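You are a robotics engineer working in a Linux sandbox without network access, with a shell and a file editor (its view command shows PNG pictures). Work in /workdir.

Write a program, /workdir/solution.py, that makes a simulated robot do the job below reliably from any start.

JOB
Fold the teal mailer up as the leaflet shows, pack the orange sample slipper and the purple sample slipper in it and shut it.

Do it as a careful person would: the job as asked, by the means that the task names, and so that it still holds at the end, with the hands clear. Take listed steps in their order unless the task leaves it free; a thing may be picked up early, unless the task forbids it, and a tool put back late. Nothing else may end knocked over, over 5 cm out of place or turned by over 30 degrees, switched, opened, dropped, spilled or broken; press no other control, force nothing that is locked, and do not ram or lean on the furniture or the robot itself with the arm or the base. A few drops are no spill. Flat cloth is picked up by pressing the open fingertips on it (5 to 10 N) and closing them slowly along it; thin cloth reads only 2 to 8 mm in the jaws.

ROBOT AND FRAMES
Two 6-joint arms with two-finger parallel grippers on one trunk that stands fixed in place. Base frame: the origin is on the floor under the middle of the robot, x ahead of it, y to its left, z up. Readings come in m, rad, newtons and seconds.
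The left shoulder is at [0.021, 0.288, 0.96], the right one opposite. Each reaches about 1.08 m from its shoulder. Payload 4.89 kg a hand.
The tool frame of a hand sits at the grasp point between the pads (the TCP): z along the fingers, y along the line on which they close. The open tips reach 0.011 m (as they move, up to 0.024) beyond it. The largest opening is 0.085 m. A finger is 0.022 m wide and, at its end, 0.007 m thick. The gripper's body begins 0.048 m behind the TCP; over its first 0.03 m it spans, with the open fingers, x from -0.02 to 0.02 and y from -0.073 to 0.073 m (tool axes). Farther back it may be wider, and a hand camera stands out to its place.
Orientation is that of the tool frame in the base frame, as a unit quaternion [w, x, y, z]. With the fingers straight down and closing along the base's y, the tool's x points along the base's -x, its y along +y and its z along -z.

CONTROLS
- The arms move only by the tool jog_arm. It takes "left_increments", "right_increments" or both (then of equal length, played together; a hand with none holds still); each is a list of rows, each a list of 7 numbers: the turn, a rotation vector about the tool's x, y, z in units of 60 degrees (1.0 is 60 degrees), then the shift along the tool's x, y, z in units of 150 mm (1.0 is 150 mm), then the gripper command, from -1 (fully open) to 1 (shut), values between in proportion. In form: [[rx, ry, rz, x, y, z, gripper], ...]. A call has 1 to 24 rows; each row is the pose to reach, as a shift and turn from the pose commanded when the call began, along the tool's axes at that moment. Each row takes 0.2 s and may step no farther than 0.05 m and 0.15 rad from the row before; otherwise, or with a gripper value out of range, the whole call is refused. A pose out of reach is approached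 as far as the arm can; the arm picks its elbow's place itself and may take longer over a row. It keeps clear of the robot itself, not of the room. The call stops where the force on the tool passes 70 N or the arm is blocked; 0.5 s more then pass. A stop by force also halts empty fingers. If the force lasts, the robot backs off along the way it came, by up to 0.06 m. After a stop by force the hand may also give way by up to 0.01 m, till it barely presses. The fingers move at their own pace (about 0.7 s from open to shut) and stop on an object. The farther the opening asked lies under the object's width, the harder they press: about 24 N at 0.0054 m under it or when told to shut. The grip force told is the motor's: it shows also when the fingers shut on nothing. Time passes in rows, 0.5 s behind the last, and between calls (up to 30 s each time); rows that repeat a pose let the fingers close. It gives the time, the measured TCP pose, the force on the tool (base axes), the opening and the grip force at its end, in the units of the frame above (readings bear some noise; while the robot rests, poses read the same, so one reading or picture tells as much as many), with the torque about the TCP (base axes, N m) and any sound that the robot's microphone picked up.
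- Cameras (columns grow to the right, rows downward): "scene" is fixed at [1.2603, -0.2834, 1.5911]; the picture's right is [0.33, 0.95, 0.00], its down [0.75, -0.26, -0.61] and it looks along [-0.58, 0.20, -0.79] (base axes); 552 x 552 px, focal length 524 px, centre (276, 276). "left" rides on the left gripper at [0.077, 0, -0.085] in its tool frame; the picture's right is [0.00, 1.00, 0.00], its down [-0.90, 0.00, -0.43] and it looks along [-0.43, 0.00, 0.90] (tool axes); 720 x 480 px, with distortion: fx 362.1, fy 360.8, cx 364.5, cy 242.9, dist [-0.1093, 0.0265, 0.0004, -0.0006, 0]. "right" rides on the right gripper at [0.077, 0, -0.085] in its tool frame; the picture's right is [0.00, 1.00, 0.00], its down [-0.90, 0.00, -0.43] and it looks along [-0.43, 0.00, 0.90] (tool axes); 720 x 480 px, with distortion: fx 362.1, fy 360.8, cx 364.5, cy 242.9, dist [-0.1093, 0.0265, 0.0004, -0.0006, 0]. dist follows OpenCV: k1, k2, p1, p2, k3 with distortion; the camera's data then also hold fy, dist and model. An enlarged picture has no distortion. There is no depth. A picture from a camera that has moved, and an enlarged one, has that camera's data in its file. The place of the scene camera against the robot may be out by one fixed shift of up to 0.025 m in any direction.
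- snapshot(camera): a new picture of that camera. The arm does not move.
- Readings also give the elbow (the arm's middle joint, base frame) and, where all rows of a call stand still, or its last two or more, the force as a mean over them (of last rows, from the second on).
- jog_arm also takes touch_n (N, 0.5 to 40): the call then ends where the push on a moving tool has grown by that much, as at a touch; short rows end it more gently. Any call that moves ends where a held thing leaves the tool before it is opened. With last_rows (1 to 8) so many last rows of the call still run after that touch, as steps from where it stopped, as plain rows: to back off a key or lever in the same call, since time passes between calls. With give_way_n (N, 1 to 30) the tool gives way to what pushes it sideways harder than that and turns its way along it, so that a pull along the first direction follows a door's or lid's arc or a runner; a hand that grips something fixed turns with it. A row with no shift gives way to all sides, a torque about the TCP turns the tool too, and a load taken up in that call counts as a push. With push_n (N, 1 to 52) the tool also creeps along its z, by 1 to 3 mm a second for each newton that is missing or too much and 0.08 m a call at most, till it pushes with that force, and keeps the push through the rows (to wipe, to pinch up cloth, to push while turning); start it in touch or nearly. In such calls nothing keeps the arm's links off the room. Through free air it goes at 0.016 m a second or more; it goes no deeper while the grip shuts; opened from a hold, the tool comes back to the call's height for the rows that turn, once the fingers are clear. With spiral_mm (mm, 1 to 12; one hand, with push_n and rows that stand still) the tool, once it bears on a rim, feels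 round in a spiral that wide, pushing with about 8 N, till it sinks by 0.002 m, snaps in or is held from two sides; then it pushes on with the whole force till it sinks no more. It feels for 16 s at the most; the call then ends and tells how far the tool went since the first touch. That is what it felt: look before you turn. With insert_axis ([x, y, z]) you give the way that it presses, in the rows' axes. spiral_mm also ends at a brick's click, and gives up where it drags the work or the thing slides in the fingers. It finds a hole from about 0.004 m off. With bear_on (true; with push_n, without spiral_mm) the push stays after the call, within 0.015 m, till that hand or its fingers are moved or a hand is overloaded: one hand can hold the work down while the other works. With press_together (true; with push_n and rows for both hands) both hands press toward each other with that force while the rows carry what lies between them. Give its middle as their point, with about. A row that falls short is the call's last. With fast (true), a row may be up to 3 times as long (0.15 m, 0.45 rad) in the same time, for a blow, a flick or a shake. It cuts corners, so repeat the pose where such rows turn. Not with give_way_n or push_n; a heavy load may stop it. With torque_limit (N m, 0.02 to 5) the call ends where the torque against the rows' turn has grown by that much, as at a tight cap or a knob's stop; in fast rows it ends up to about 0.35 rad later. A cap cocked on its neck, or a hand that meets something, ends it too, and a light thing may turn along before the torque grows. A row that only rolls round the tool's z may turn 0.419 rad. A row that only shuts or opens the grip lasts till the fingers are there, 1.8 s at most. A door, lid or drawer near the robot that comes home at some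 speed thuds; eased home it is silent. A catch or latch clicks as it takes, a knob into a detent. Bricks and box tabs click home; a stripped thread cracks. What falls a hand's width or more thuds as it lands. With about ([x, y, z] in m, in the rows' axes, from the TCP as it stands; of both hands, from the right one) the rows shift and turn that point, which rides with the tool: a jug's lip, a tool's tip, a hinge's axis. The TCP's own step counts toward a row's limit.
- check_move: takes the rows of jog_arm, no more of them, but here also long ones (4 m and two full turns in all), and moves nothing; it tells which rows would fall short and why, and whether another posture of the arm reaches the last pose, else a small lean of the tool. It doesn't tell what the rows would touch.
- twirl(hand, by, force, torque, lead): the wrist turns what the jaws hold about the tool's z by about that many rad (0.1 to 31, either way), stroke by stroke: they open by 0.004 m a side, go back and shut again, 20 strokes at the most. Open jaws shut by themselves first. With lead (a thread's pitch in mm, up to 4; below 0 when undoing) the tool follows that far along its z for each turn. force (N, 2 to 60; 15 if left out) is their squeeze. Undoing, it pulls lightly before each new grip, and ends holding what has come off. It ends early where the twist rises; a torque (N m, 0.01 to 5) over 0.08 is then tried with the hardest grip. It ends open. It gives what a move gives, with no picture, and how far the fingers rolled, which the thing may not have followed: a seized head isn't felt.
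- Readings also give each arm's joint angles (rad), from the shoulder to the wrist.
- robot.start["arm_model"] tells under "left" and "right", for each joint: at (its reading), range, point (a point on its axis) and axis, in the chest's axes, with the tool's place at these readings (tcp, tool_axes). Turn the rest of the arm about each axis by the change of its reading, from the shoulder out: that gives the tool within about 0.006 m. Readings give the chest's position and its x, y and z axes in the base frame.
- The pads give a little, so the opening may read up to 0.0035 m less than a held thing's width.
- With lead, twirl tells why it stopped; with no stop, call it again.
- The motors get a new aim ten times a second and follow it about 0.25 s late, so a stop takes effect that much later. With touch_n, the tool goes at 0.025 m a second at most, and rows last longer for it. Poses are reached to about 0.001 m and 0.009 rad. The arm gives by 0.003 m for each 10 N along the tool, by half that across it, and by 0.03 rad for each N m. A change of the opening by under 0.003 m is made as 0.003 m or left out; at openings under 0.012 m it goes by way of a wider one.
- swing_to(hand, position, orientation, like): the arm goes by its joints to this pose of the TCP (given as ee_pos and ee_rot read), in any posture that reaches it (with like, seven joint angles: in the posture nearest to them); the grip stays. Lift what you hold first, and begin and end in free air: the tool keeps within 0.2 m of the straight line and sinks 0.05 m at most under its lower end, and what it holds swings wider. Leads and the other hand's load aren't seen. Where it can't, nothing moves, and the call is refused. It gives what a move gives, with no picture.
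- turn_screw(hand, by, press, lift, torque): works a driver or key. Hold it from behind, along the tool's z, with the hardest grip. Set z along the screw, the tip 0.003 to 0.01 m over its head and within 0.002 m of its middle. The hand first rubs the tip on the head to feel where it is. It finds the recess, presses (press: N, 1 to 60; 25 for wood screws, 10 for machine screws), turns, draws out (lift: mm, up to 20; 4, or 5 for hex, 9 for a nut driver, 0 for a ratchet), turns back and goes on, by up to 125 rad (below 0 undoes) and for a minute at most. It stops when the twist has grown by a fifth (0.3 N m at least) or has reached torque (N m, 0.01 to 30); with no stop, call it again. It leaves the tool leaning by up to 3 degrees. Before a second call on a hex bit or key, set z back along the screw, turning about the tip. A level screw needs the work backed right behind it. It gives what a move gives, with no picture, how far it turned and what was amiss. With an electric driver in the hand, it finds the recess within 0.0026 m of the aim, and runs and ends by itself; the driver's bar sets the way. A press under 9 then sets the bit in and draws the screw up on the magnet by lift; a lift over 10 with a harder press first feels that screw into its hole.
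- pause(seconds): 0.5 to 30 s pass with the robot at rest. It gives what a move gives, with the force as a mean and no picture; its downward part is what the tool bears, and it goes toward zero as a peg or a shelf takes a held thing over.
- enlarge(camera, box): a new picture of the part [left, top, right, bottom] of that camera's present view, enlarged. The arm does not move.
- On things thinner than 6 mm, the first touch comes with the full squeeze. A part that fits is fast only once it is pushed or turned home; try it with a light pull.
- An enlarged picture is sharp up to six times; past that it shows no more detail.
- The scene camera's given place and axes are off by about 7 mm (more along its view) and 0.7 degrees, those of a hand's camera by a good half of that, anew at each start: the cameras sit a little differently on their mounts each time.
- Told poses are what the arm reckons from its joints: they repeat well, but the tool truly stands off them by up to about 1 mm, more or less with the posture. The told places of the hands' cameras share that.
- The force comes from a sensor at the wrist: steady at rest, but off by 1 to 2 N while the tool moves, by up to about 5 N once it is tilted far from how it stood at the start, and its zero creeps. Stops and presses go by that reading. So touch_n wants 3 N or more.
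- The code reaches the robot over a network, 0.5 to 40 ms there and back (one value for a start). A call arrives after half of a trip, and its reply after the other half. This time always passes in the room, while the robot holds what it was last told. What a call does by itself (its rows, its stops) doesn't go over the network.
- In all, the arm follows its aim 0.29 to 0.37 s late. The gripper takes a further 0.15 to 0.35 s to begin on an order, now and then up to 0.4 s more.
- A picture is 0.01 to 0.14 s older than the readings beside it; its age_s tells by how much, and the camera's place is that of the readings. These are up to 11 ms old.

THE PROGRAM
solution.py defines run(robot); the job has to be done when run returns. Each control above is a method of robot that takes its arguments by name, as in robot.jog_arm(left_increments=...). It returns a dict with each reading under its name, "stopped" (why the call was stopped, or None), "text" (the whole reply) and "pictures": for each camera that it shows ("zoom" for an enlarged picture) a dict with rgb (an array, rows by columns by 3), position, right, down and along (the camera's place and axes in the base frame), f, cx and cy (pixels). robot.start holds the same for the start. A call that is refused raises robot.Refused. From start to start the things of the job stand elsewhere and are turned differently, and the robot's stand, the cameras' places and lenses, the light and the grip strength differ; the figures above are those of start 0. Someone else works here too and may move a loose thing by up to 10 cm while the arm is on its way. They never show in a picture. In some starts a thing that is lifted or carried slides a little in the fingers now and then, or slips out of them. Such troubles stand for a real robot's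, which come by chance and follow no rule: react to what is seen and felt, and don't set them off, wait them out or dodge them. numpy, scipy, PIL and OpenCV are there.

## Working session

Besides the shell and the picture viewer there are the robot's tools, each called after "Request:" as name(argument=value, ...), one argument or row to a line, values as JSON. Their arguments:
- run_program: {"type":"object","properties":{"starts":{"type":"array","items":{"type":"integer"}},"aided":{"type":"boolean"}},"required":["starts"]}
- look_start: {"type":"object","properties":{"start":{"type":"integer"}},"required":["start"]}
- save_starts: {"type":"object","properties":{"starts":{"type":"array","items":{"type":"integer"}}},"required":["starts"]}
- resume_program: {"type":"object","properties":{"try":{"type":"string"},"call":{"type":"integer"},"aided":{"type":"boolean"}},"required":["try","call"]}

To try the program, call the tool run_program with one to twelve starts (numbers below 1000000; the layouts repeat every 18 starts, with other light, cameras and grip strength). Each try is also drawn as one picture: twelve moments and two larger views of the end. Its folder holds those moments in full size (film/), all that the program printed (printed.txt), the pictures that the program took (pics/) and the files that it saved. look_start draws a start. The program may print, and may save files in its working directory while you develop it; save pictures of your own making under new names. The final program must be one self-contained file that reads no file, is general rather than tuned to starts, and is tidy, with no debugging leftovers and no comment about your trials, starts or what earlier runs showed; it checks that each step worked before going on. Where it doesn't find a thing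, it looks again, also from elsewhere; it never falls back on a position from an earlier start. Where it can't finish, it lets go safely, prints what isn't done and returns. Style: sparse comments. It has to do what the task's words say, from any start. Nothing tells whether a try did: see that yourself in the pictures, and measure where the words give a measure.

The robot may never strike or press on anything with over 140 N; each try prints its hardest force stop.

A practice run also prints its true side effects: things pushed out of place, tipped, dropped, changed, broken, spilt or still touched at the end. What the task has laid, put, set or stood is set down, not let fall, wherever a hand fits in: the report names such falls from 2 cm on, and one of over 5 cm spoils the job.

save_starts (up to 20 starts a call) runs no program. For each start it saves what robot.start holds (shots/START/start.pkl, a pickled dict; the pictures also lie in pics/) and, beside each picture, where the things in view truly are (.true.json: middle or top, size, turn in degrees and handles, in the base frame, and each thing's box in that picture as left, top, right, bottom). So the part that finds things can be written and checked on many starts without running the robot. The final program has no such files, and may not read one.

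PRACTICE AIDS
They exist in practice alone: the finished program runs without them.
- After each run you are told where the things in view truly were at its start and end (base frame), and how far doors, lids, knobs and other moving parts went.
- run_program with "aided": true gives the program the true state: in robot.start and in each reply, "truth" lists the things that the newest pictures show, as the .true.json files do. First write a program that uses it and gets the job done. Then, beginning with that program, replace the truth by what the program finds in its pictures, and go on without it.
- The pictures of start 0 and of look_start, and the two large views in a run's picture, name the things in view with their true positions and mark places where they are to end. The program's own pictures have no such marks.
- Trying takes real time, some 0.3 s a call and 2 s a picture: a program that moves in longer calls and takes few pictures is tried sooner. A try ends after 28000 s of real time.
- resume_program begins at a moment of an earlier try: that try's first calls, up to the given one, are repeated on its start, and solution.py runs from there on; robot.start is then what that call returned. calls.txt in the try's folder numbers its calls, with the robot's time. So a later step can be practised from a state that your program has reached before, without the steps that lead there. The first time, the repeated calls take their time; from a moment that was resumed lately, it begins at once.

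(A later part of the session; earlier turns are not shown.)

```bash
cd /workdir; ls; ls dev runs; cat solution.py; cat dev/lib0.py
```

```text
dev
pics
runs
shots
solution.py
start0
dev:
__pycache__
l.sh
lib0.py
mont.py
steps.py
vis0.py

runs:
002_start6
003_start4
004_start4
005_start4
006_start4
007_start4
008_start4
009_start4
010_start4
011_start4
012_start4
013_start4
014_start4
015_start4
016_start4
017_start4
018_start4
019_start4
020_start4
021_start4
022_start4
023_start4
024_start4
import sys; sys.path.insert(0,'/workdir/dev')
from steps import *
def run(robot):
    b=Job(robot); b.snap(); b.locate()
    b.move('left',[-200,-40,150],hand(270))
    b.hold('right',(35,0),hand(0,20,0),20); b.tap_back('left',-1); b.unhold('right',130); b.snap(); b.locate()
    b.side_up(1); b.roll(1); b.zoom([60,0,50],150)
import numpy as np, json, time
from scipy.spatial.transform import Rotation as Rot
np.set_printoptions(precision=1, suppress=True, linewidth=200)
LOG=open('log.txt','a')
def log(*a):
    print(*a,file=LOG); LOG.flush()
def unit(v):
    v=np.asarray(v,float); return v/np.linalg.norm(v)
def pose(p,R):
    T=np.eye(4); T[:3,:3]=R; T[:3,3]=p; return T
def rz(a): return Rot.from_euler('z',a,degrees=True).as_matrix()
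def rx(a): return Rot.from_euler('x',a,degrees=True).as_matrix()
def ry(a): return Rot.from_euler('y',a,degrees=True).as_matrix()
def tip_len(w):
    y=37-(85.4-w)/2
    return 11+np.sqrt(57.5**2-y*y)-44
def measured(r,h):
    q=r[h+'_ee_rot']
    return pose(np.array(r[h+'_ee_pos'])*1000,Rot.from_quat([q[1],q[2],q[3],q[0]]).as_matrix())
def axes(z,cam):
    z=unit(z); x=np.asarray(cam,float); x=unit(x-z*(x@z))
    return np.c_[x,np.cross(z,x),z]
SHORT={'front wall':'F','back wall':'B','left front ear':'lfe','right front ear':'rfe','left back ear':'lbe','right back ear':'rbe','left outer wall':'lO','left wall top':'lT','left inner wall':'lI','right outer wall':'rO','right wall top':'rT','right inner wall':'rI','lid':'Lid','tuck flap':'Tk','left lid wing':'lW','right lid wing':'rW'}
class Bot:
    def __init__(s,robot):
        s.robot=robot; s.r=robot.start; s.n=0
        s.cmd={h:measured(s.r,h) for h in ('left','right')}
        s.w={h:min(85,s.r[h+'_width']*1000) for h in s.cmd}
        s.B=np.eye(4); s.T={}; s.note(s.r)
    def note(s,r):
        s.fresh={t['name']:t for t in r.get('truth',[])}
        s.T.update(s.fresh)
    def true_box(s):
        m=s.T['teal mailer']; a=m['yaw']
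        return pose([m['centre'][0]*1000,m['centre'][1]*1000,740],rz(a))
    def tip(s,h):
        T=np.linalg.inv(s.B)@measured(s.r,h)
        return T[:3,3]+T[:3,2]*tip_len(s.r[h+'_width']*1000)
    def force(s,h):
        return s.B[:3,:3].T@np.array(s.r.get(h+'_mean force',s.r[h+'_ft_force']))
    def angles(s):
        o=' '.join(f"{v}={s.fresh['teal mailer '+k]['now']:.0f}" for k,v in SHORT.items() if 'teal mailer '+k in s.fresh and abs(s.fresh['teal mailer '+k]['now'])>0.5)
        m=s.fresh.get('teal mailer')
        if m:
            c=np.linalg.inv(s.B)@np.r_[np.array(m['centre'])*1000,1]
            o+=f" | box {c[:3]} yaw {m['yaw']} tilt {m['tilt']}"
        return o
    def show(s,tag=''):
        r=s.r
        snd=[f'{k}:{v}' for k,v in r.items() if 'sound' in k or 'heard' in k]
        log(f"#{s.n} t={r['t']:.0f} {tag} L{s.tip('left')} f{s.force('left')} w{r['left_width']*1000:.0f} R{s.tip('right')} f{s.force('right')} w{r['right_width']*1000:.0f} {s.angles()}", ("STOP "+r["stopped"][8:70]) if r["stopped"] else "", *snd)
    def call(s,name,**k):
        r=getattr(s.robot,name)(**k); s.n+=1; s.note(r)
        if 'left_ee_pos' in r: s.r=r
        return r
    def snap(s,c='scene'):
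        r=s.call('snapshot',camera=c); log(f'#{s.n} snap {c}',s.angles()); return r['pictures'][c]
    def zoom(s,p,half,c='scene',pic=None):
        pic=pic or s.robot.start['pictures'].get(c) or s.snap(c)
        d=(s.B@np.r_[p,1])[:3]/1000-pic['position']; z=d@pic['along']
        u=pic['cx']+pic['f']*(d@pic['right'])/z; v=pic['cy']+pic['f']*(d@pic['down'])/z; e=half/1000*pic['f']/z
        H,W=pic['rgb'].shape[:2]
        u=np.clip(u,e,W-e); v=np.clip(v,e,H-e)
        r=s.call('enlarge',camera=c,box=[int(u-e),int(v-e),int(u+e),int(v+e)]); log(f'#{s.n} zoom {c}',s.angles()); return r['pictures']['zoom']
    def P(s,tip,R,w):
        """TCP pose in the base frame from fingertip point and axes in the box frame"""
        return (s.B@pose(np.asarray(tip,float)-R[:,2]*tip_len(w),R),w)
    def go(s,left=None,right=None,step=40,turn=0.13,tag='',hold=0,**k):
        ways={h:([v] if isinstance(v,tuple) else list(v)) for h,v in (('left',left),('right',right)) if v is not None}
        n=max(map(len,ways.values()))
        for h in ways: ways[h]=[(s.cmd[h],s.w[h])]+ways[h]+[ways[h][-1]]*(n-len(ways[h]))
        rows={h:[] for h in ways}
        for i in range(n):
            m=1; rv={}
            for h,W in ways.items():
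                A,B=W[i][0],W[i+1][0]
                rv[h]=Rot.from_matrix(A[:3,:3].T@B[:3,:3]).as_rotvec()
                m=max(m,int(np.ceil(np.linalg.norm(B[:3,3]-A[:3,3])/step)),int(np.ceil(np.linalg.norm(rv[h])/turn)))
            for h,W in ways.items():
                (A,wa),(B,wb)=W[i],W[i+1]
                for j in range(1,m+1):
                    f=j/m
                    rows[h].append((pose(A[:3,3]*(1-f)+B[:3,3]*f,A[:3,:3]@Rot.from_rotvec(rv[h]*f).as_matrix()),wa*(1-f)+wb*f))
        for h in rows: rows[h]+=[rows[h][-1]]*hold
        N=len(next(iter(rows.values())))
        for a in range(0,N,24):
            args={}
            for h in rows:
                C=np.linalg.inv(s.cmd[h]); L=[]
                for T,w in rows[h][a:a+24]:
                    D=C@T
                    L.append([float(x) for x in np.r_[Rot.from_matrix(D[:3,:3]).as_rotvec()/(np.pi/3),D[:3,3]/150,np.clip(1-2*w/85,-1,1)]])
                args[h+'_increments']=L
            r=s.call('jog_arm',**args,**k)
            for h in rows:
                s.cmd[h],s.w[h]=rows[h][a:a+24][-1]
                if r['stopped'] or 'push_n' in k: s.cmd[h]=measured(r,h)
            s.show(tag)
            extra=[l for l in r['text'].split('\n') if not any(l.startswith(p) for p in ("stopped in","stops so far","t:",'left_','right_','chest','left joints allow','right joints allow'))]
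            if extra: log('    ',extra)
            if 'out of reach' in r['text']: raise RuntimeError('reach')
            if r['stopped']: break
        return r
    def err(s,h):
        D=np.linalg.inv(s.cmd[h])@measured(s.r,h)
        return s.B[:3,:3].T@s.cmd[h][:3,:3]@D[:3,3], np.degrees(Rot.from_matrix(D[:3,:3]).as_rotvec())
```

```bash
cd /workdir; cat dev/steps.py; cat dev/vis0.py dev/mont.py dev/l.sh
```

```text
from lib0 import *
ARM={'left':np.array([60,420.]),'right':np.array([60,-420.])}
OTHER={'left':'right','right':'left'}
D0=axes([0,0,-1],[1,0,0])
def sd(a): return np.sin(np.radians(a))
def cd(a): return np.cos(np.radians(a))
def az(a): return np.array([cd(a),sd(a),0.])
UP=np.array([0,0,1.])
def hand(cam,lean=0,to=0):
    """camera side at azimuth cam, body leaning toward azimuth to"""
    return Rot.from_rotvec(np.radians(lean)*az(to+90)).as_matrix()@rz(cam)@D0
def tilt(cam,lx,ly):
    return hand(cam,np.hypot(lx,ly),np.degrees(np.arctan2(ly,lx)))
def split(R):
    up=-R[:,2]; ax=np.cross(UP,up); n=np.linalg.norm(ax)
    v=ax/n*np.arctan2(n,up[2]) if n>1e-9 else np.zeros(3)
    x=Rot.from_rotvec(-v).as_matrix()@R[:,0]
    return v,np.degrees(np.arctan2(x[1],x[0]))
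class Job(Bot):
    def locate(s):
        A=[];C=[]
        for n,p in (('',(0,0)),(' front wall',(0,-67.6)),(' back wall',(0,67.6)),(' left outer wall',(-100.5,0)),(' right outer wall',(100.5,0))):
            t=s.fresh.get('teal mailer'+n)
            if t: A.append(p); C.append(np.array(t['pivot' if n else 'centre'][:2])*1000)
        A=np.array(A,float);C=np.array(C); a=A-A.mean(0); c=C-C.mean(0)
        y=s.fresh['teal mailer']['yaw']
        if len(A)>2:
            y2=np.degrees(np.arctan2((a[:,0]*c[:,1]-a[:,1]*c[:,0]).sum(),(a*c).sum())); y=np.clip(y2,y-0.5,y+0.5)
        R=rz(y); s.B=pose(np.r_[C.mean(0)-R[:2,:2]@A.mean(0),740],R); log('located',s.B[:2,3],round(y,1))
    def now(s,h):
        T=np.linalg.inv(s.B)@s.cmd[h]
        return T[:3,3]+T[:3,2]*tip_len(s.w[h]),T[:3,:3]
    def way(s,h,tip,R,w,z=130,via=()):
        """up, over while turning, and down"""
        p0,R0=s.now(h); tip=np.asarray(tip,float); w0=s.w[h]
        a=np.r_[p0[:2],max(p0[2],z)]; c=np.r_[tip[:2],max(tip[2],z)]
        Rb=s.B[:3,:3]; (v0,c0),(v1,c1)=split(Rb@R0),split(Rb@R)
        def rel(p,c):
            d=ARM[h]-(s.B@np.r_[p,1])[:2]
            ref=np.degrees(np.arctan2(d[1],d[0]))%360+(12 if h=='left' else -12)
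            return ref+(c-ref+180)%360-180
        c0,c1=rel(p0,c0),rel(tip,c1)
        out=[s.P(a,R0,w0)]
        pts=np.array([a,*via,c]); n=max(4,int(abs(c1-c0)/20)+1,3*len(pts)-3)
        for f in np.arange(1,n+1)/n:
            p=[np.interp(f,np.linspace(0,1,len(pts)),pts[:,i]) for i in range(3)]
            out.append(s.P(p,Rb.T@Rot.from_rotvec(v0*(1-f)+v1*f).as_matrix()@rz(c0*(1-f)+c1*f)@D0,w0*(1-f)+w*f))
        return out+[s.P(tip,R,w)]
    def move(s,h,tip,R,w=0,z=130,via=(),tag='move'):
        return s.go(**{h:s.way(h,tip,R,w,z,via)},tag=tag)
    def path(s,h,pts,**k):
        return s.go(**{h:[s.P(*p) for p in pts]},**k)
    def shift(s,h,d,w=None,**k):
        p,R=s.now(h); return s.path(h,[(p+d,R,s.w[h] if w is None else w)],**k)
    def hold(s,h,xy,R,force,z=130,top=3,w=0,via=()):
        z0=top-0.5+11*abs(R[2,0])+(4.4+w/2)*abs(R[2,1])
        s.move(h,[*xy,z0+8],R,w,z,via)
        zero=s.force(h)
        s.path(h,[([*xy,z0-0.6*force/2.4],R,w)],step=6,tag='hold')
        f=s.force(h)-zero; g=force/max(f[2],5)
        s.shift(h,np.r_[f[:2]*min(g,2)/3,(f[2]-force)/2.0],step=6,tag='hold')
        for i in range(3):
            f=s.force(h)-zero
            if np.hypot(*f[:2])<2 and abs(f[2]-force)<0.12*force+1: break
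            s.shift(h,np.r_[f[:2]/3,(f[2]-force)/2.2],step=6,tag='hold')
    def unhold(s,h,up=25):
        R=s.now(h)[1]; p=s.tip(h); s.path(h,[(p+UP*3,R,s.w[h]),(p+UP*up,R,s.w[h])],step=12,tag='unhold')
    def away(s,h,tip,R=None,z=130):
        s.move(h,tip,s.now(h)[1] if R is None else R,0,z)
    def drag(s,h,goal,yaw):
        R=hand(180 if h=='left' else 270)
        s.hold(h,(0,40),R,38,w=85)
        a=np.degrees(np.arctan2(s.B[1,0],s.B[0,0])); p,R=s.now(h); B0=s.B; way=[]
        for f in np.linspace(0,1,9)[1:]:
            s.B=pose(B0[:3,3]*(1-f)+np.r_[goal,740]*f,rz(a*(1-f)+yaw*f)); way.append(s.P(p,R,85))
        s.go(**{h:way},step=15,turn=0.06,tag='drag'); s.unhold(h,60)
    def edge_lift(s,h,hinge,out,L,bite,top,sag=0,brace=0):
        o=az(out); R=hand(out); H=np.r_[hinge,0.]
        s.move(h,H+o*(L+17)+UP*8,R)
        g=OTHER[h]; p,Rg=s.now(g)
        s.go(**{h:[s.P(H+o*(L+d)-UP*0.8,R,0) for d in (17,11,11-bite)],g:[s.P(p+o*d,Rg,0) for d in (0,0,brace)]},step=4,hold=1,tag='bite')
        pts=[]
        for a in np.arange(3,top+1,3.):
            r=L-bite*(1-0.4*min(1,max(0,a-20)/25))-sag*min(1,a/20)**2
            pts.append((H+o*(11+r*cd(a)+1.5*sd(a))+UP*(r*sd(a)-0.8),R,0))
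        s.path(h,pts,step=15,hold=2,tag='lift')
        s.shift(h,o*(L*(1-cd(top))+15),step=20,tag='let go')
    def sweep(s,hinge,out,L,lap,angles,lean,cam=None):
        o=az(out); H=np.r_[hinge,1.5]; pts=[]
        for a,l in zip(angles,np.broadcast_to(lean,len(angles))):
            d=o*cd(a)+UP*sd(a); n=o*sd(a)-UP*cd(a)
            c=H+1.5*n+(L*d-lap*(o*sd(l)+UP*cd(l)) if a<90-l else (L-lap)*d)
            pts.append((c+11*(o*cd(l)-UP*sd(l)),hand(out if cam is None else cam,l,out),0))
        return pts
    def drag2(s,goal,yaw,pts={'left':(0,230),'right':(0,-105)},force=18):
        Rw=rz(180)@D0
        for h,p in pts.items(): s.hold(h,p,s.B[:3,:3].T@Rw,force)
        a=np.degrees(np.arctan2(s.B[1,0],s.B[0,0])); B0=s.B; way={h:[] for h in pts}; P={h:s.now(h)[0] for h in pts}
        for f in np.linspace(0,1,13)[1:]:
            s.B=pose(B0[:3,3]*(1-f)+np.r_[goal,740]*f,rz(a*(1-f)+yaw*f))
            for h in pts: way[h].append(s.P(P[h],s.B[:3,:3].T@Rw,0))
        s.go(**way,step=12,turn=0.06,tag='drag',hold=2)
        for h in pts: s.unhold(h,60)
    def front(s,top=158):
        s.hold('left',(15,-10),hand(180,30,90),48)
        s.edge_lift('right',(25,-67.6),270,64.7,7.5,54,brace=3)
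        s.unhold('left',12); s.hold('left',(0,28),hand(180,30,90),38,z=15)
        pts=s.sweep((35,-67.6),270,64.7,12,np.arange(20,top+1,6.),20)
        s.path('right',[(pts[0][0]+[0,-10,0],pts[0][1],0)]+pts,step=15,hold=2,tag='push')
        s.path('right',pts[:9:-1]+[(pts[9][0]+[0,-15,35],pts[0][1],0)],step=15,hold=2,tag='back')
        s.unhold('left',60)
    def bite(s,h,p,o,R,force):
        """creep against an edge; returns the point commanded"""
        s.path(h,[(p+o*d,R,0) for d in (17,13.5)],step=4,hold=1,tag='near')
        z=s.force(h); d=13.5; f=0
        while f<force and d>2:
            d-=1.5 if f<force-3 else 1; s.path(h,[(p+o*d,R,0)],tag='bite'); f=(s.force(h)-z)@o
        return p+o*d
    def rub_up(s,h,hinge,out,L,o,force,angles,zero):
        """carry a card's side edge round its hinge by friction, pressing against it along -o"""
        R=hand(np.degrees(np.arctan2(o[1],o[0]))); H=np.r_[hinge,-0.8]; e=lambda a: az(out)*cd(a)+UP*sd(a)
        p=H+e(0)*L; d=(s.bite(h,p,o,R,force-2)-p)@o; a0=0; r=L
        for a in angles:
            f=s.force(h)-zero
            if a0 and f@o<1.5: return a0
            d-=np.clip((force-f@o)/1.8,-1,2); r0=r
            r+=np.clip(f@e(a0)/3,-1,1)*(a0>0)
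            n=int(np.ceil(abs(a-a0)/5))
            s.path(h,[(H+e(a0+(a-a0)*k)*(r0+(r-r0)*k)+o*d,R,0) for k in np.arange(1,n+1)/n],step=6 if a<45 else 10,tag=f'rub {a} {d:.1f} {r:.1f}'); a0=a
        return a0
    def back(s):
        h='left'; R=hand(180); L=217
        s.move(h,[-110,67.6+L,10],R); zero=s.force(h)
        s.hold('right',(25,0),hand(0,15,0),50)
        s.rub_up(h,(-83.3,67.6),90,L,az(180),7,[2,5,8,12,16,20,24,28,33,39,46,54,63,73,84,95,80,65,50],zero)
        s.shift(h,[-30,0,0])
    def back2(s):
        s.unhold('right',60); s.hold('right',(160,-15),hand(0,30,0),35)
        h='left'
        pts=s.sweep((20,67.6),90,254.4,20,np.arange(35,156,5.),20,cam=90)
        s.move(h,pts[0][0]+[0,15,0],pts[0][1],z=230)
        s.path(h,pts[:14],step=25,hold=2,tag='push')
        s.path(h,pts[14:],step=25,hold=2,tag='push')
        s.path(h,pts[:4:-1],step=30,hold=2,tag='back')
    def ear(s,h,sx,sy,W,top=174):
        u=np.array([0,sy*cd(W),sd(W)]); n=np.array([0,-sy*sd(W),cd(W)]); X=np.array([sx,0,0.])
        H=np.array([sx*97.3,sy*67.6,1.5])+u*22; pts=[]
        for e in np.linspace(-45 if sy<0 else -15,top,20):
            f=np.clip((e-60)/100,0,1)
            R=tilt(270,sx*(22-12*f),-15-3*f) if sy>0 else tilt(270,sx*(12-7*f),3*f)
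            d=X*cd(e)+n*sd(e); o=X*sd(e)-n*cd(e); r=np.interp(e,[0,60],[54 if sy>0 else 47,45])
            p=H+d*r+o*(1.5+11*abs(o@R[:,0])+5*abs(o@R[:,1])); p[2]=max(p[2],14)
            pts.append((p,R,0))
        p0=pts[0][0]
        if sy>0: s.move(h,p0+X*35,pts[0][1],z=90,via=[[sx*200,0,130]])
        else: s.move(h,*pts[0][:2])
        s.path(h,pts,step=15,hold=2,tag='ear')
        s.path(h,pts[:-8:-1]+[(pts[-8][0]+[0,0,80],pts[-8][1],0)],step=20,tag='off')
    def ears(s,sx,F,B):
        h='right' if sx>0 else 'left'; g=OTHER[h]; a=90+90*sx
        s.hold(g,(-35*sx,0),hand(a,20,a),20)
        s.ear(h,sx,-1,F); s.ear(h,sx,1,B)
        s.move(h,[sx*200,-30,150],tilt(270,sx*15,0))
        s.unhold(g,130)
    def tap(s,h,sx):
        R=hand(270)
        s.move(h,[sx*50,-120,45],R); s.path(h,[([sx*50,-80,45],R,0),([sx*50,-110,45],R,0)],step=12,tag='tap')
    def tap_back(s,h,sx):
        pts=s.sweep((sx*40,67.6),90,254.4,20,np.arange(52,96,5.),0,cam=270)
        s.move(h,pts[0][0],pts[0][1],z=290)
        s.path(h,pts,step=20,hold=2,tag='tap'); s.path(h,[(pts[-3][0]+UP*20,pts[0][1],0),(pts[-3][0]+UP*60,pts[0][1],0)],tag='off')
        s.move(h,[sx*200,-60,150],hand(270),z=290)
    def side_up(s,sx):
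        h='right' if sx>0 else 'left'; g=OTHER[h]; a=90+90*sx; R=hand(270); L=115
        s.move(h,[sx*(100.5+L),-90,10],R); zero=s.force(h)
        s.hold(g,(-35*sx,0),hand(a,20,a),48)
        if s.rub_up(h,(sx*100.5,-62.4),90-90*sx,L,az(270),9,[4,10,16,22,28,35,44,56,70,84,65,50],zero)!=50: raise RuntimeError('slip')
        s.shift(h,[0,-30,0])
    def roll(s,sx):
        h='right' if sx>0 else 'left'; R=hand(270); w=56
        def at(x,z,w): return ([sx*(x+w/2),0,z],R,w)
        pts=[at(100.5+134*cd(a)+12,1.5+134*sd(a)-20,w) for a in np.arange(25,91,5.)]
        s.move(h,pts[0][0],R,w,z=150)
        s.path(h,pts,step=15,tag='raise')
        pts=[at(96-48*cd(a)+4+6*sd(a),68+48*sd(a)+2,w) for a in np.arange(75,-1,-7.5)]
        s.path(h,pts[:5],step=10,tag='roll'); s.path(h,pts[5:],step=10,tag='roll'); s.zoom([sx*60,0,50],150)
        for a in (-15,-30,-45,-60,-75):
            r=46+a/15; x=96-r*cd(a)+1.5*sd(a)
            s.path(h,[at(x,68+r*sd(a)+1.5*cd(a),104-x)],step=6,hold=1,tag=f'down {a}')
        s.path(h,[([sx*97,0,28],R,12)],step=6,hold=2,tag='pinch')
        s.path(h,[([sx*97,0,28],R,0)],hold=2,tag='pinch'); s.zoom([sx*60,0,50],150)
        s.path(h,[([sx*97,0,28],R,30)],hold=2,tag='open')
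        s.shift(h,[0,0,130])
    def carry(s,h,goal,yaw,W):
        """move the blank by its front wall"""
        R=hand(0 if h=='right' else 180); x=35 if h=='right' else -35
        s.move(h,[x,-67.6-22*cd(W),40],R,45)
        s.path(h,[([x,-67.6,40],R,0)],hold=3,tag='pinch')
        a=np.degrees(np.arctan2(s.B[1,0],s.B[0,0])); B0=s.B; way=[]
        for f in np.linspace(0,1,9)[1:]:
            s.B=pose(B0[:3,3]*(1-f)+np.r_[goal,740]*f,rz(a*(1-f)+yaw*f)); way.append(s.P([x,-67.6,40],R,0))
        s.go(**{h:way},step=15,turn=0.06,tag='carry',hold=1)
        s.path(h,[([x,-67.6,40],R,40)],hold=3,tag='open'); s.shift(h,[0,0,90])
    def back3(s,top=165):
        h='left'; A=np.arange(55,top+1,5.)
        pts=s.sweep((0,67.6),90,64.7,14,A,np.interp(A,[65,125],[46,15]),cam=90)
        s.move(h,pts[0][0]+[0,40,0],pts[0][1],z=130)
        s.path(h,pts[:-3],step=15,hold=1,tag='push')
        for p in pts[-3:]: s.path(h,[p],step=4,tag='over')
        s.path(h,pts[::-1][1:]+[(pts[0][0]+[0,40,60],pts[0][1],0)],step=20,tag='back')
import numpy as np, json, cv2
def load(p):
    d=json.load(open(p+'.json')); d={k:(np.array(v) if isinstance(v,list) else v) for k,v in d.items()}
    d['rgb']=cv2.imread(p+'.png')[:,:,::-1].copy(); return d
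def project(pic,P):
    d=np.asarray(P)/1000-pic['position']; z=d@pic['along']
    x=(d@pic['right'])/z; y=(d@pic['down'])/z
    if 'dist' in pic:
        k1,k2,p1,p2,k3=pic['dist']; r=x*x+y*y; g=1+r*(k1+r*(k2+r*k3))
        x,y=x*g+2*p1*x*y+p2*(r+2*x*x),y*g+p1*(r+2*y*y)+2*p2*x*y
    return np.stack([pic['cx']+pic['f']*x,pic['cy']+pic.get('fy',pic['f'])*y],-1)
def ortho(pic,B,xr,yr,z,s):
    X,Y=np.meshgrid(np.arange(xr[0],xr[1],1/s),np.arange(yr[1],yr[0],-1/s))
    P=np.stack([X,Y,X*0+z],-1)@B[:3,:3].T+B[:3,3]
    uv=(project(pic,P)-0.5).astype(np.float32)
    return cv2.remap(pic['rgb'],uv[...,0],uv[...,1],cv2.INTER_CUBIC)
import sys,glob
from PIL import Image, ImageDraw
# mont.py run [cols] [size] ids...
run=glob.glob(f'/workdir/runs/{int(sys.argv[1]):03d}_*')[0]
cols=int(sys.argv[2]); size=int(sys.argv[3]); ids=sys.argv[4:]
fs=sorted(glob.glob(run+'/pics/*.png'))
if ids and ids[0]=='film': fs=sorted(glob.glob(run+'/film/*.png'))
elif ids and ids[0].startswith('-'): fs=fs[int(ids[0]):]
elif ids: fs=[f for i in ids for f in fs if int(f.split('/')[-1].split('_')[0])==int(i)]
else: fs=[f for f in fs if not f.split('/')[-1].startswith('000')]
ims=[Image.open(f).convert('RGB') for f in fs]
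ims=[im.resize((size,int(size*im.size[1]/im.size[0])),Image.LANCZOS) for im in ims]
h=max(im.size[1] for im in ims)
W=Image.new('RGB',(size*min(cols,len(ims)),h*((len(ims)+cols-1)//cols)))
for k,(f,im) in enumerate(zip(fs,ims)):
    ImageDraw.Draw(im).text((3,3),f.split('/')[-1],fill=(255,255,0))
    W.paste(im,(size*(k%cols),h*(k//cols)))
W.save('/workdir/pics/t.png')
#!/bin/bash
cat $(ls -d /workdir/runs/* | tail -1)/log.txt | sed 's/tilt 0//; s/  */ /g; s/\[ /[/g' | grep -v "${1:-^$}" | cut -c1-250
```

View /workdir/start0/pics/000_scene.png

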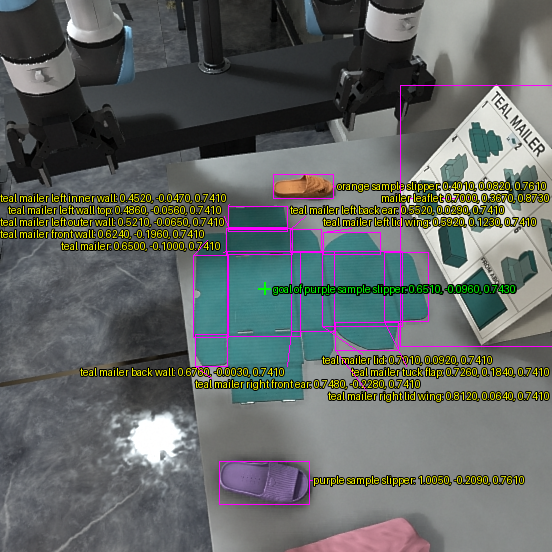

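```bash
cd /workdir; dev/l.sh 'snap\| move ' | tail -50; ls runs/024_start4 runs/024_start4/film pics
```

```text
located [576.9 71.1] -64.4
#4 t=278 hold L[-199.9 -39.9 149.7] f[-0.4 -0.9 -0.2] w0 R[34.7 -0.1 5.9] f[-0.2 -3.4 12.3] w0 F=80 B=62 lfe=91 rfe=90 lbe=80 rbe=80 | box [0.1 0.1 1. ] yaw -64.0 
#5 t=279 hold L[-199.9 -39.9 149.7] f[-0.1 -0.6 -0.3] w0 R[34.7 -0.2 5.8] f[0.2 0. 19.9] w0 F=80 B=62 lfe=91 rfe=90 lbe=80 rbe=80 | box [0.1 0.1 1. ] yaw -64.0 
#7 t=287 tap L[-40.3 72.2 235.8] f[0.2 -0.5 -0.8] w0 R[34.7 -0.2 5.8] f[0.3 0.2 19.7] w0 F=80 B=92 lfe=91 rfe=90 lbe=80 rbe=80 Tk=1 | box [0.1 0.1 1. ] yaw -64.0 
#8 t=288 off L[-40.6 115.6 293.2] f[-0.1 -1.2 -0.7] w0 R[34.7 -0.2 5.8] f[-0.2 -0.2 19.4] w0 F=80 B=84 lfe=91 rfe=90 lbe=80 rbe=80 Tk=1 | box [0.1 0.1 1. ] yaw -64.0 
#10 t=294 unhold L[-199.8 -60.2 149.9] f[0.6 -0.4 0.6] w0 R[34.5 -1.3 135.7] f[0. -0.4 -0.7] w0 F=80 B=84 lfe=91 rfe=90 rbe=80 Tk=1 | box [0.1 0.1 1. ] yaw -64.0 
located [576.9 70.9] -64.5
#14 t=305 hold L[-34.8 0.6 5.6] f[-3.5 -6.1 28.1] w0 R[215.5 -90.9 10.5] f[0.6 0.1 -0.7] w0 F=80 B=84 lfe=91 rfe=90 lbe=80 | box [-0. 0.1 1. ] yaw -64.0 
#15 t=306 hold L[-34.9 0.5 5.6] f[1.8 -1.4 47.7] w0 R[215.5 -91.1 10.6] f[0.4 0. 0. ] w0 F=80 B=84 lfe=91 rfe=90 lbe=80 | box [-0. 0.1 1. ] yaw -64.0 
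#16 t=308 near L[-34.9 0.5 5.6] f[1.7 -1.8 47.5] w0 R[215.2 -76.8 -0.5] f[-0.1 0. -0.7] w0 F=80 B=84 lfe=91 rfe=90 lbe=80 | box [-0. 0.1 1. ] yaw -64.0 
#17 t=310 bite L[-34.9 0.5 5.6] f[1.7 -1.3 47.7] w0 R[215.6 -75.3 -0.9] f[0.1 -0.2 -0.4] w0 F=80 B=84 lfe=91 rfe=90 lbe=80 | box [-0. 0.1 1. ] yaw -64.0 
#18 t=311 bite L[-34.9 0.5 5.6] f[2. -1.5 47.5] w0 R[215.1 -73.8 -1.1] f[0.2 0. -0.7] w0 F=80 B=84 lfe=91 rfe=90 lbe=80 | box [-0. 0.1 1. ] yaw -64.0 
#19 t=312 bite L[-34.8 0.5 5.6] f[2.1 -1.6 47.9] w0 R[215. -73.2 -0.9] f[-0.7 -2.8 -0.4] w0 F=80 B=84 lfe=91 rfe=90 lbe=80 | box [-0. 0.1 1. ] yaw -64.0 
#20 t=312 bite L[-35.4 0.7 5.7] f[0.6 -1.3 47.4] w0 R[215.3 -71.5 -1.2] f[0.4 -5. 0.6] w0 F=80 B=83 lfe=91 rfe=90 lbe=80 | box [-0. 0.1 1. ] yaw -64.0 
#21 t=313 bite L[-35.4 0.8 5.7] f[0.6 -0.8 47.5] w0 R[215.4 -71. -1.1] f[1.5 -6.1 -0.6] w0 F=80 B=83 lfe=91 rfe=90 lbe=80 | box [-0. 0.1 1. ] yaw -64.0 
#22 t=314 bite L[-35.5 0.8 5.7] f[-0.2 -1.3 48. ] w0 R[215.2 -70.1 -0.6] f[1.6 -5.3 -0.1] w0 F=80 B=83 lfe=91 rfe=90 lbe=80 | box [-0.9 0.5 1. ] yaw -64.0 
#23 t=315 bite L[-35.8 1.3 6.3] f[-0.6 -0.8 4.2] w0 R[215.3 -68.9 -1.7] f[0.4 -0.3 -0.6] w0 F=80 B=83 lfe=91 rfe=90 lbe=80 | box [-0.5 1.4 1. ] yaw -63.0 STOP in row 1 (left hand): the force on the tool passed its limit a
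#24 t=316 bite L[-35.7 1.5 6.2] f[0.2 -0.2 3.9] w0 R[215.7 -65.8 -0.7] f[0.5 -0.7 -0.4] w0 F=80 B=83 lfe=91 rfe=90 lbe=80 | box [-0.5 1.4 1. ] yaw -63.0 
#25 t=317 bite L[-35.6 1.6 6.2] f[-0.1 0. 4. ] w0 R[215.5 -64.4 -0.6] f[0.3 -0.6 -0.9] w0 F=80 B=83 lfe=91 rfe=90 lbe=80 | box [-0.1 2.3 1. ] yaw -63.0 
#26 t=318 rub 4 -0.5 115.0 L[-35.6 1.6 6.2] f[0.2 0.2 3.9] w0 R[215.5 -62.3 7.1] f[0.2 0.4 -0.6] w0 F=80 B=83 lfe=91 rfe=90 lbe=80 | box [-1. 2.8 1. ] yaw -62.0 
pics:
all0.png
all1.png
t.png

runs/024_start4:
calls.txt
film
film.png
log.txt
pics
printed.txt
solution.py

runs/024_start4/film:
00_264s.png
01_264s.png
02_268s.png
03_268s.png
04_282s.png
05_282s.png
06_294s.png
07_294s.png
08_311s.png
09_311s.png
10_318s.png
11_318s.png
```

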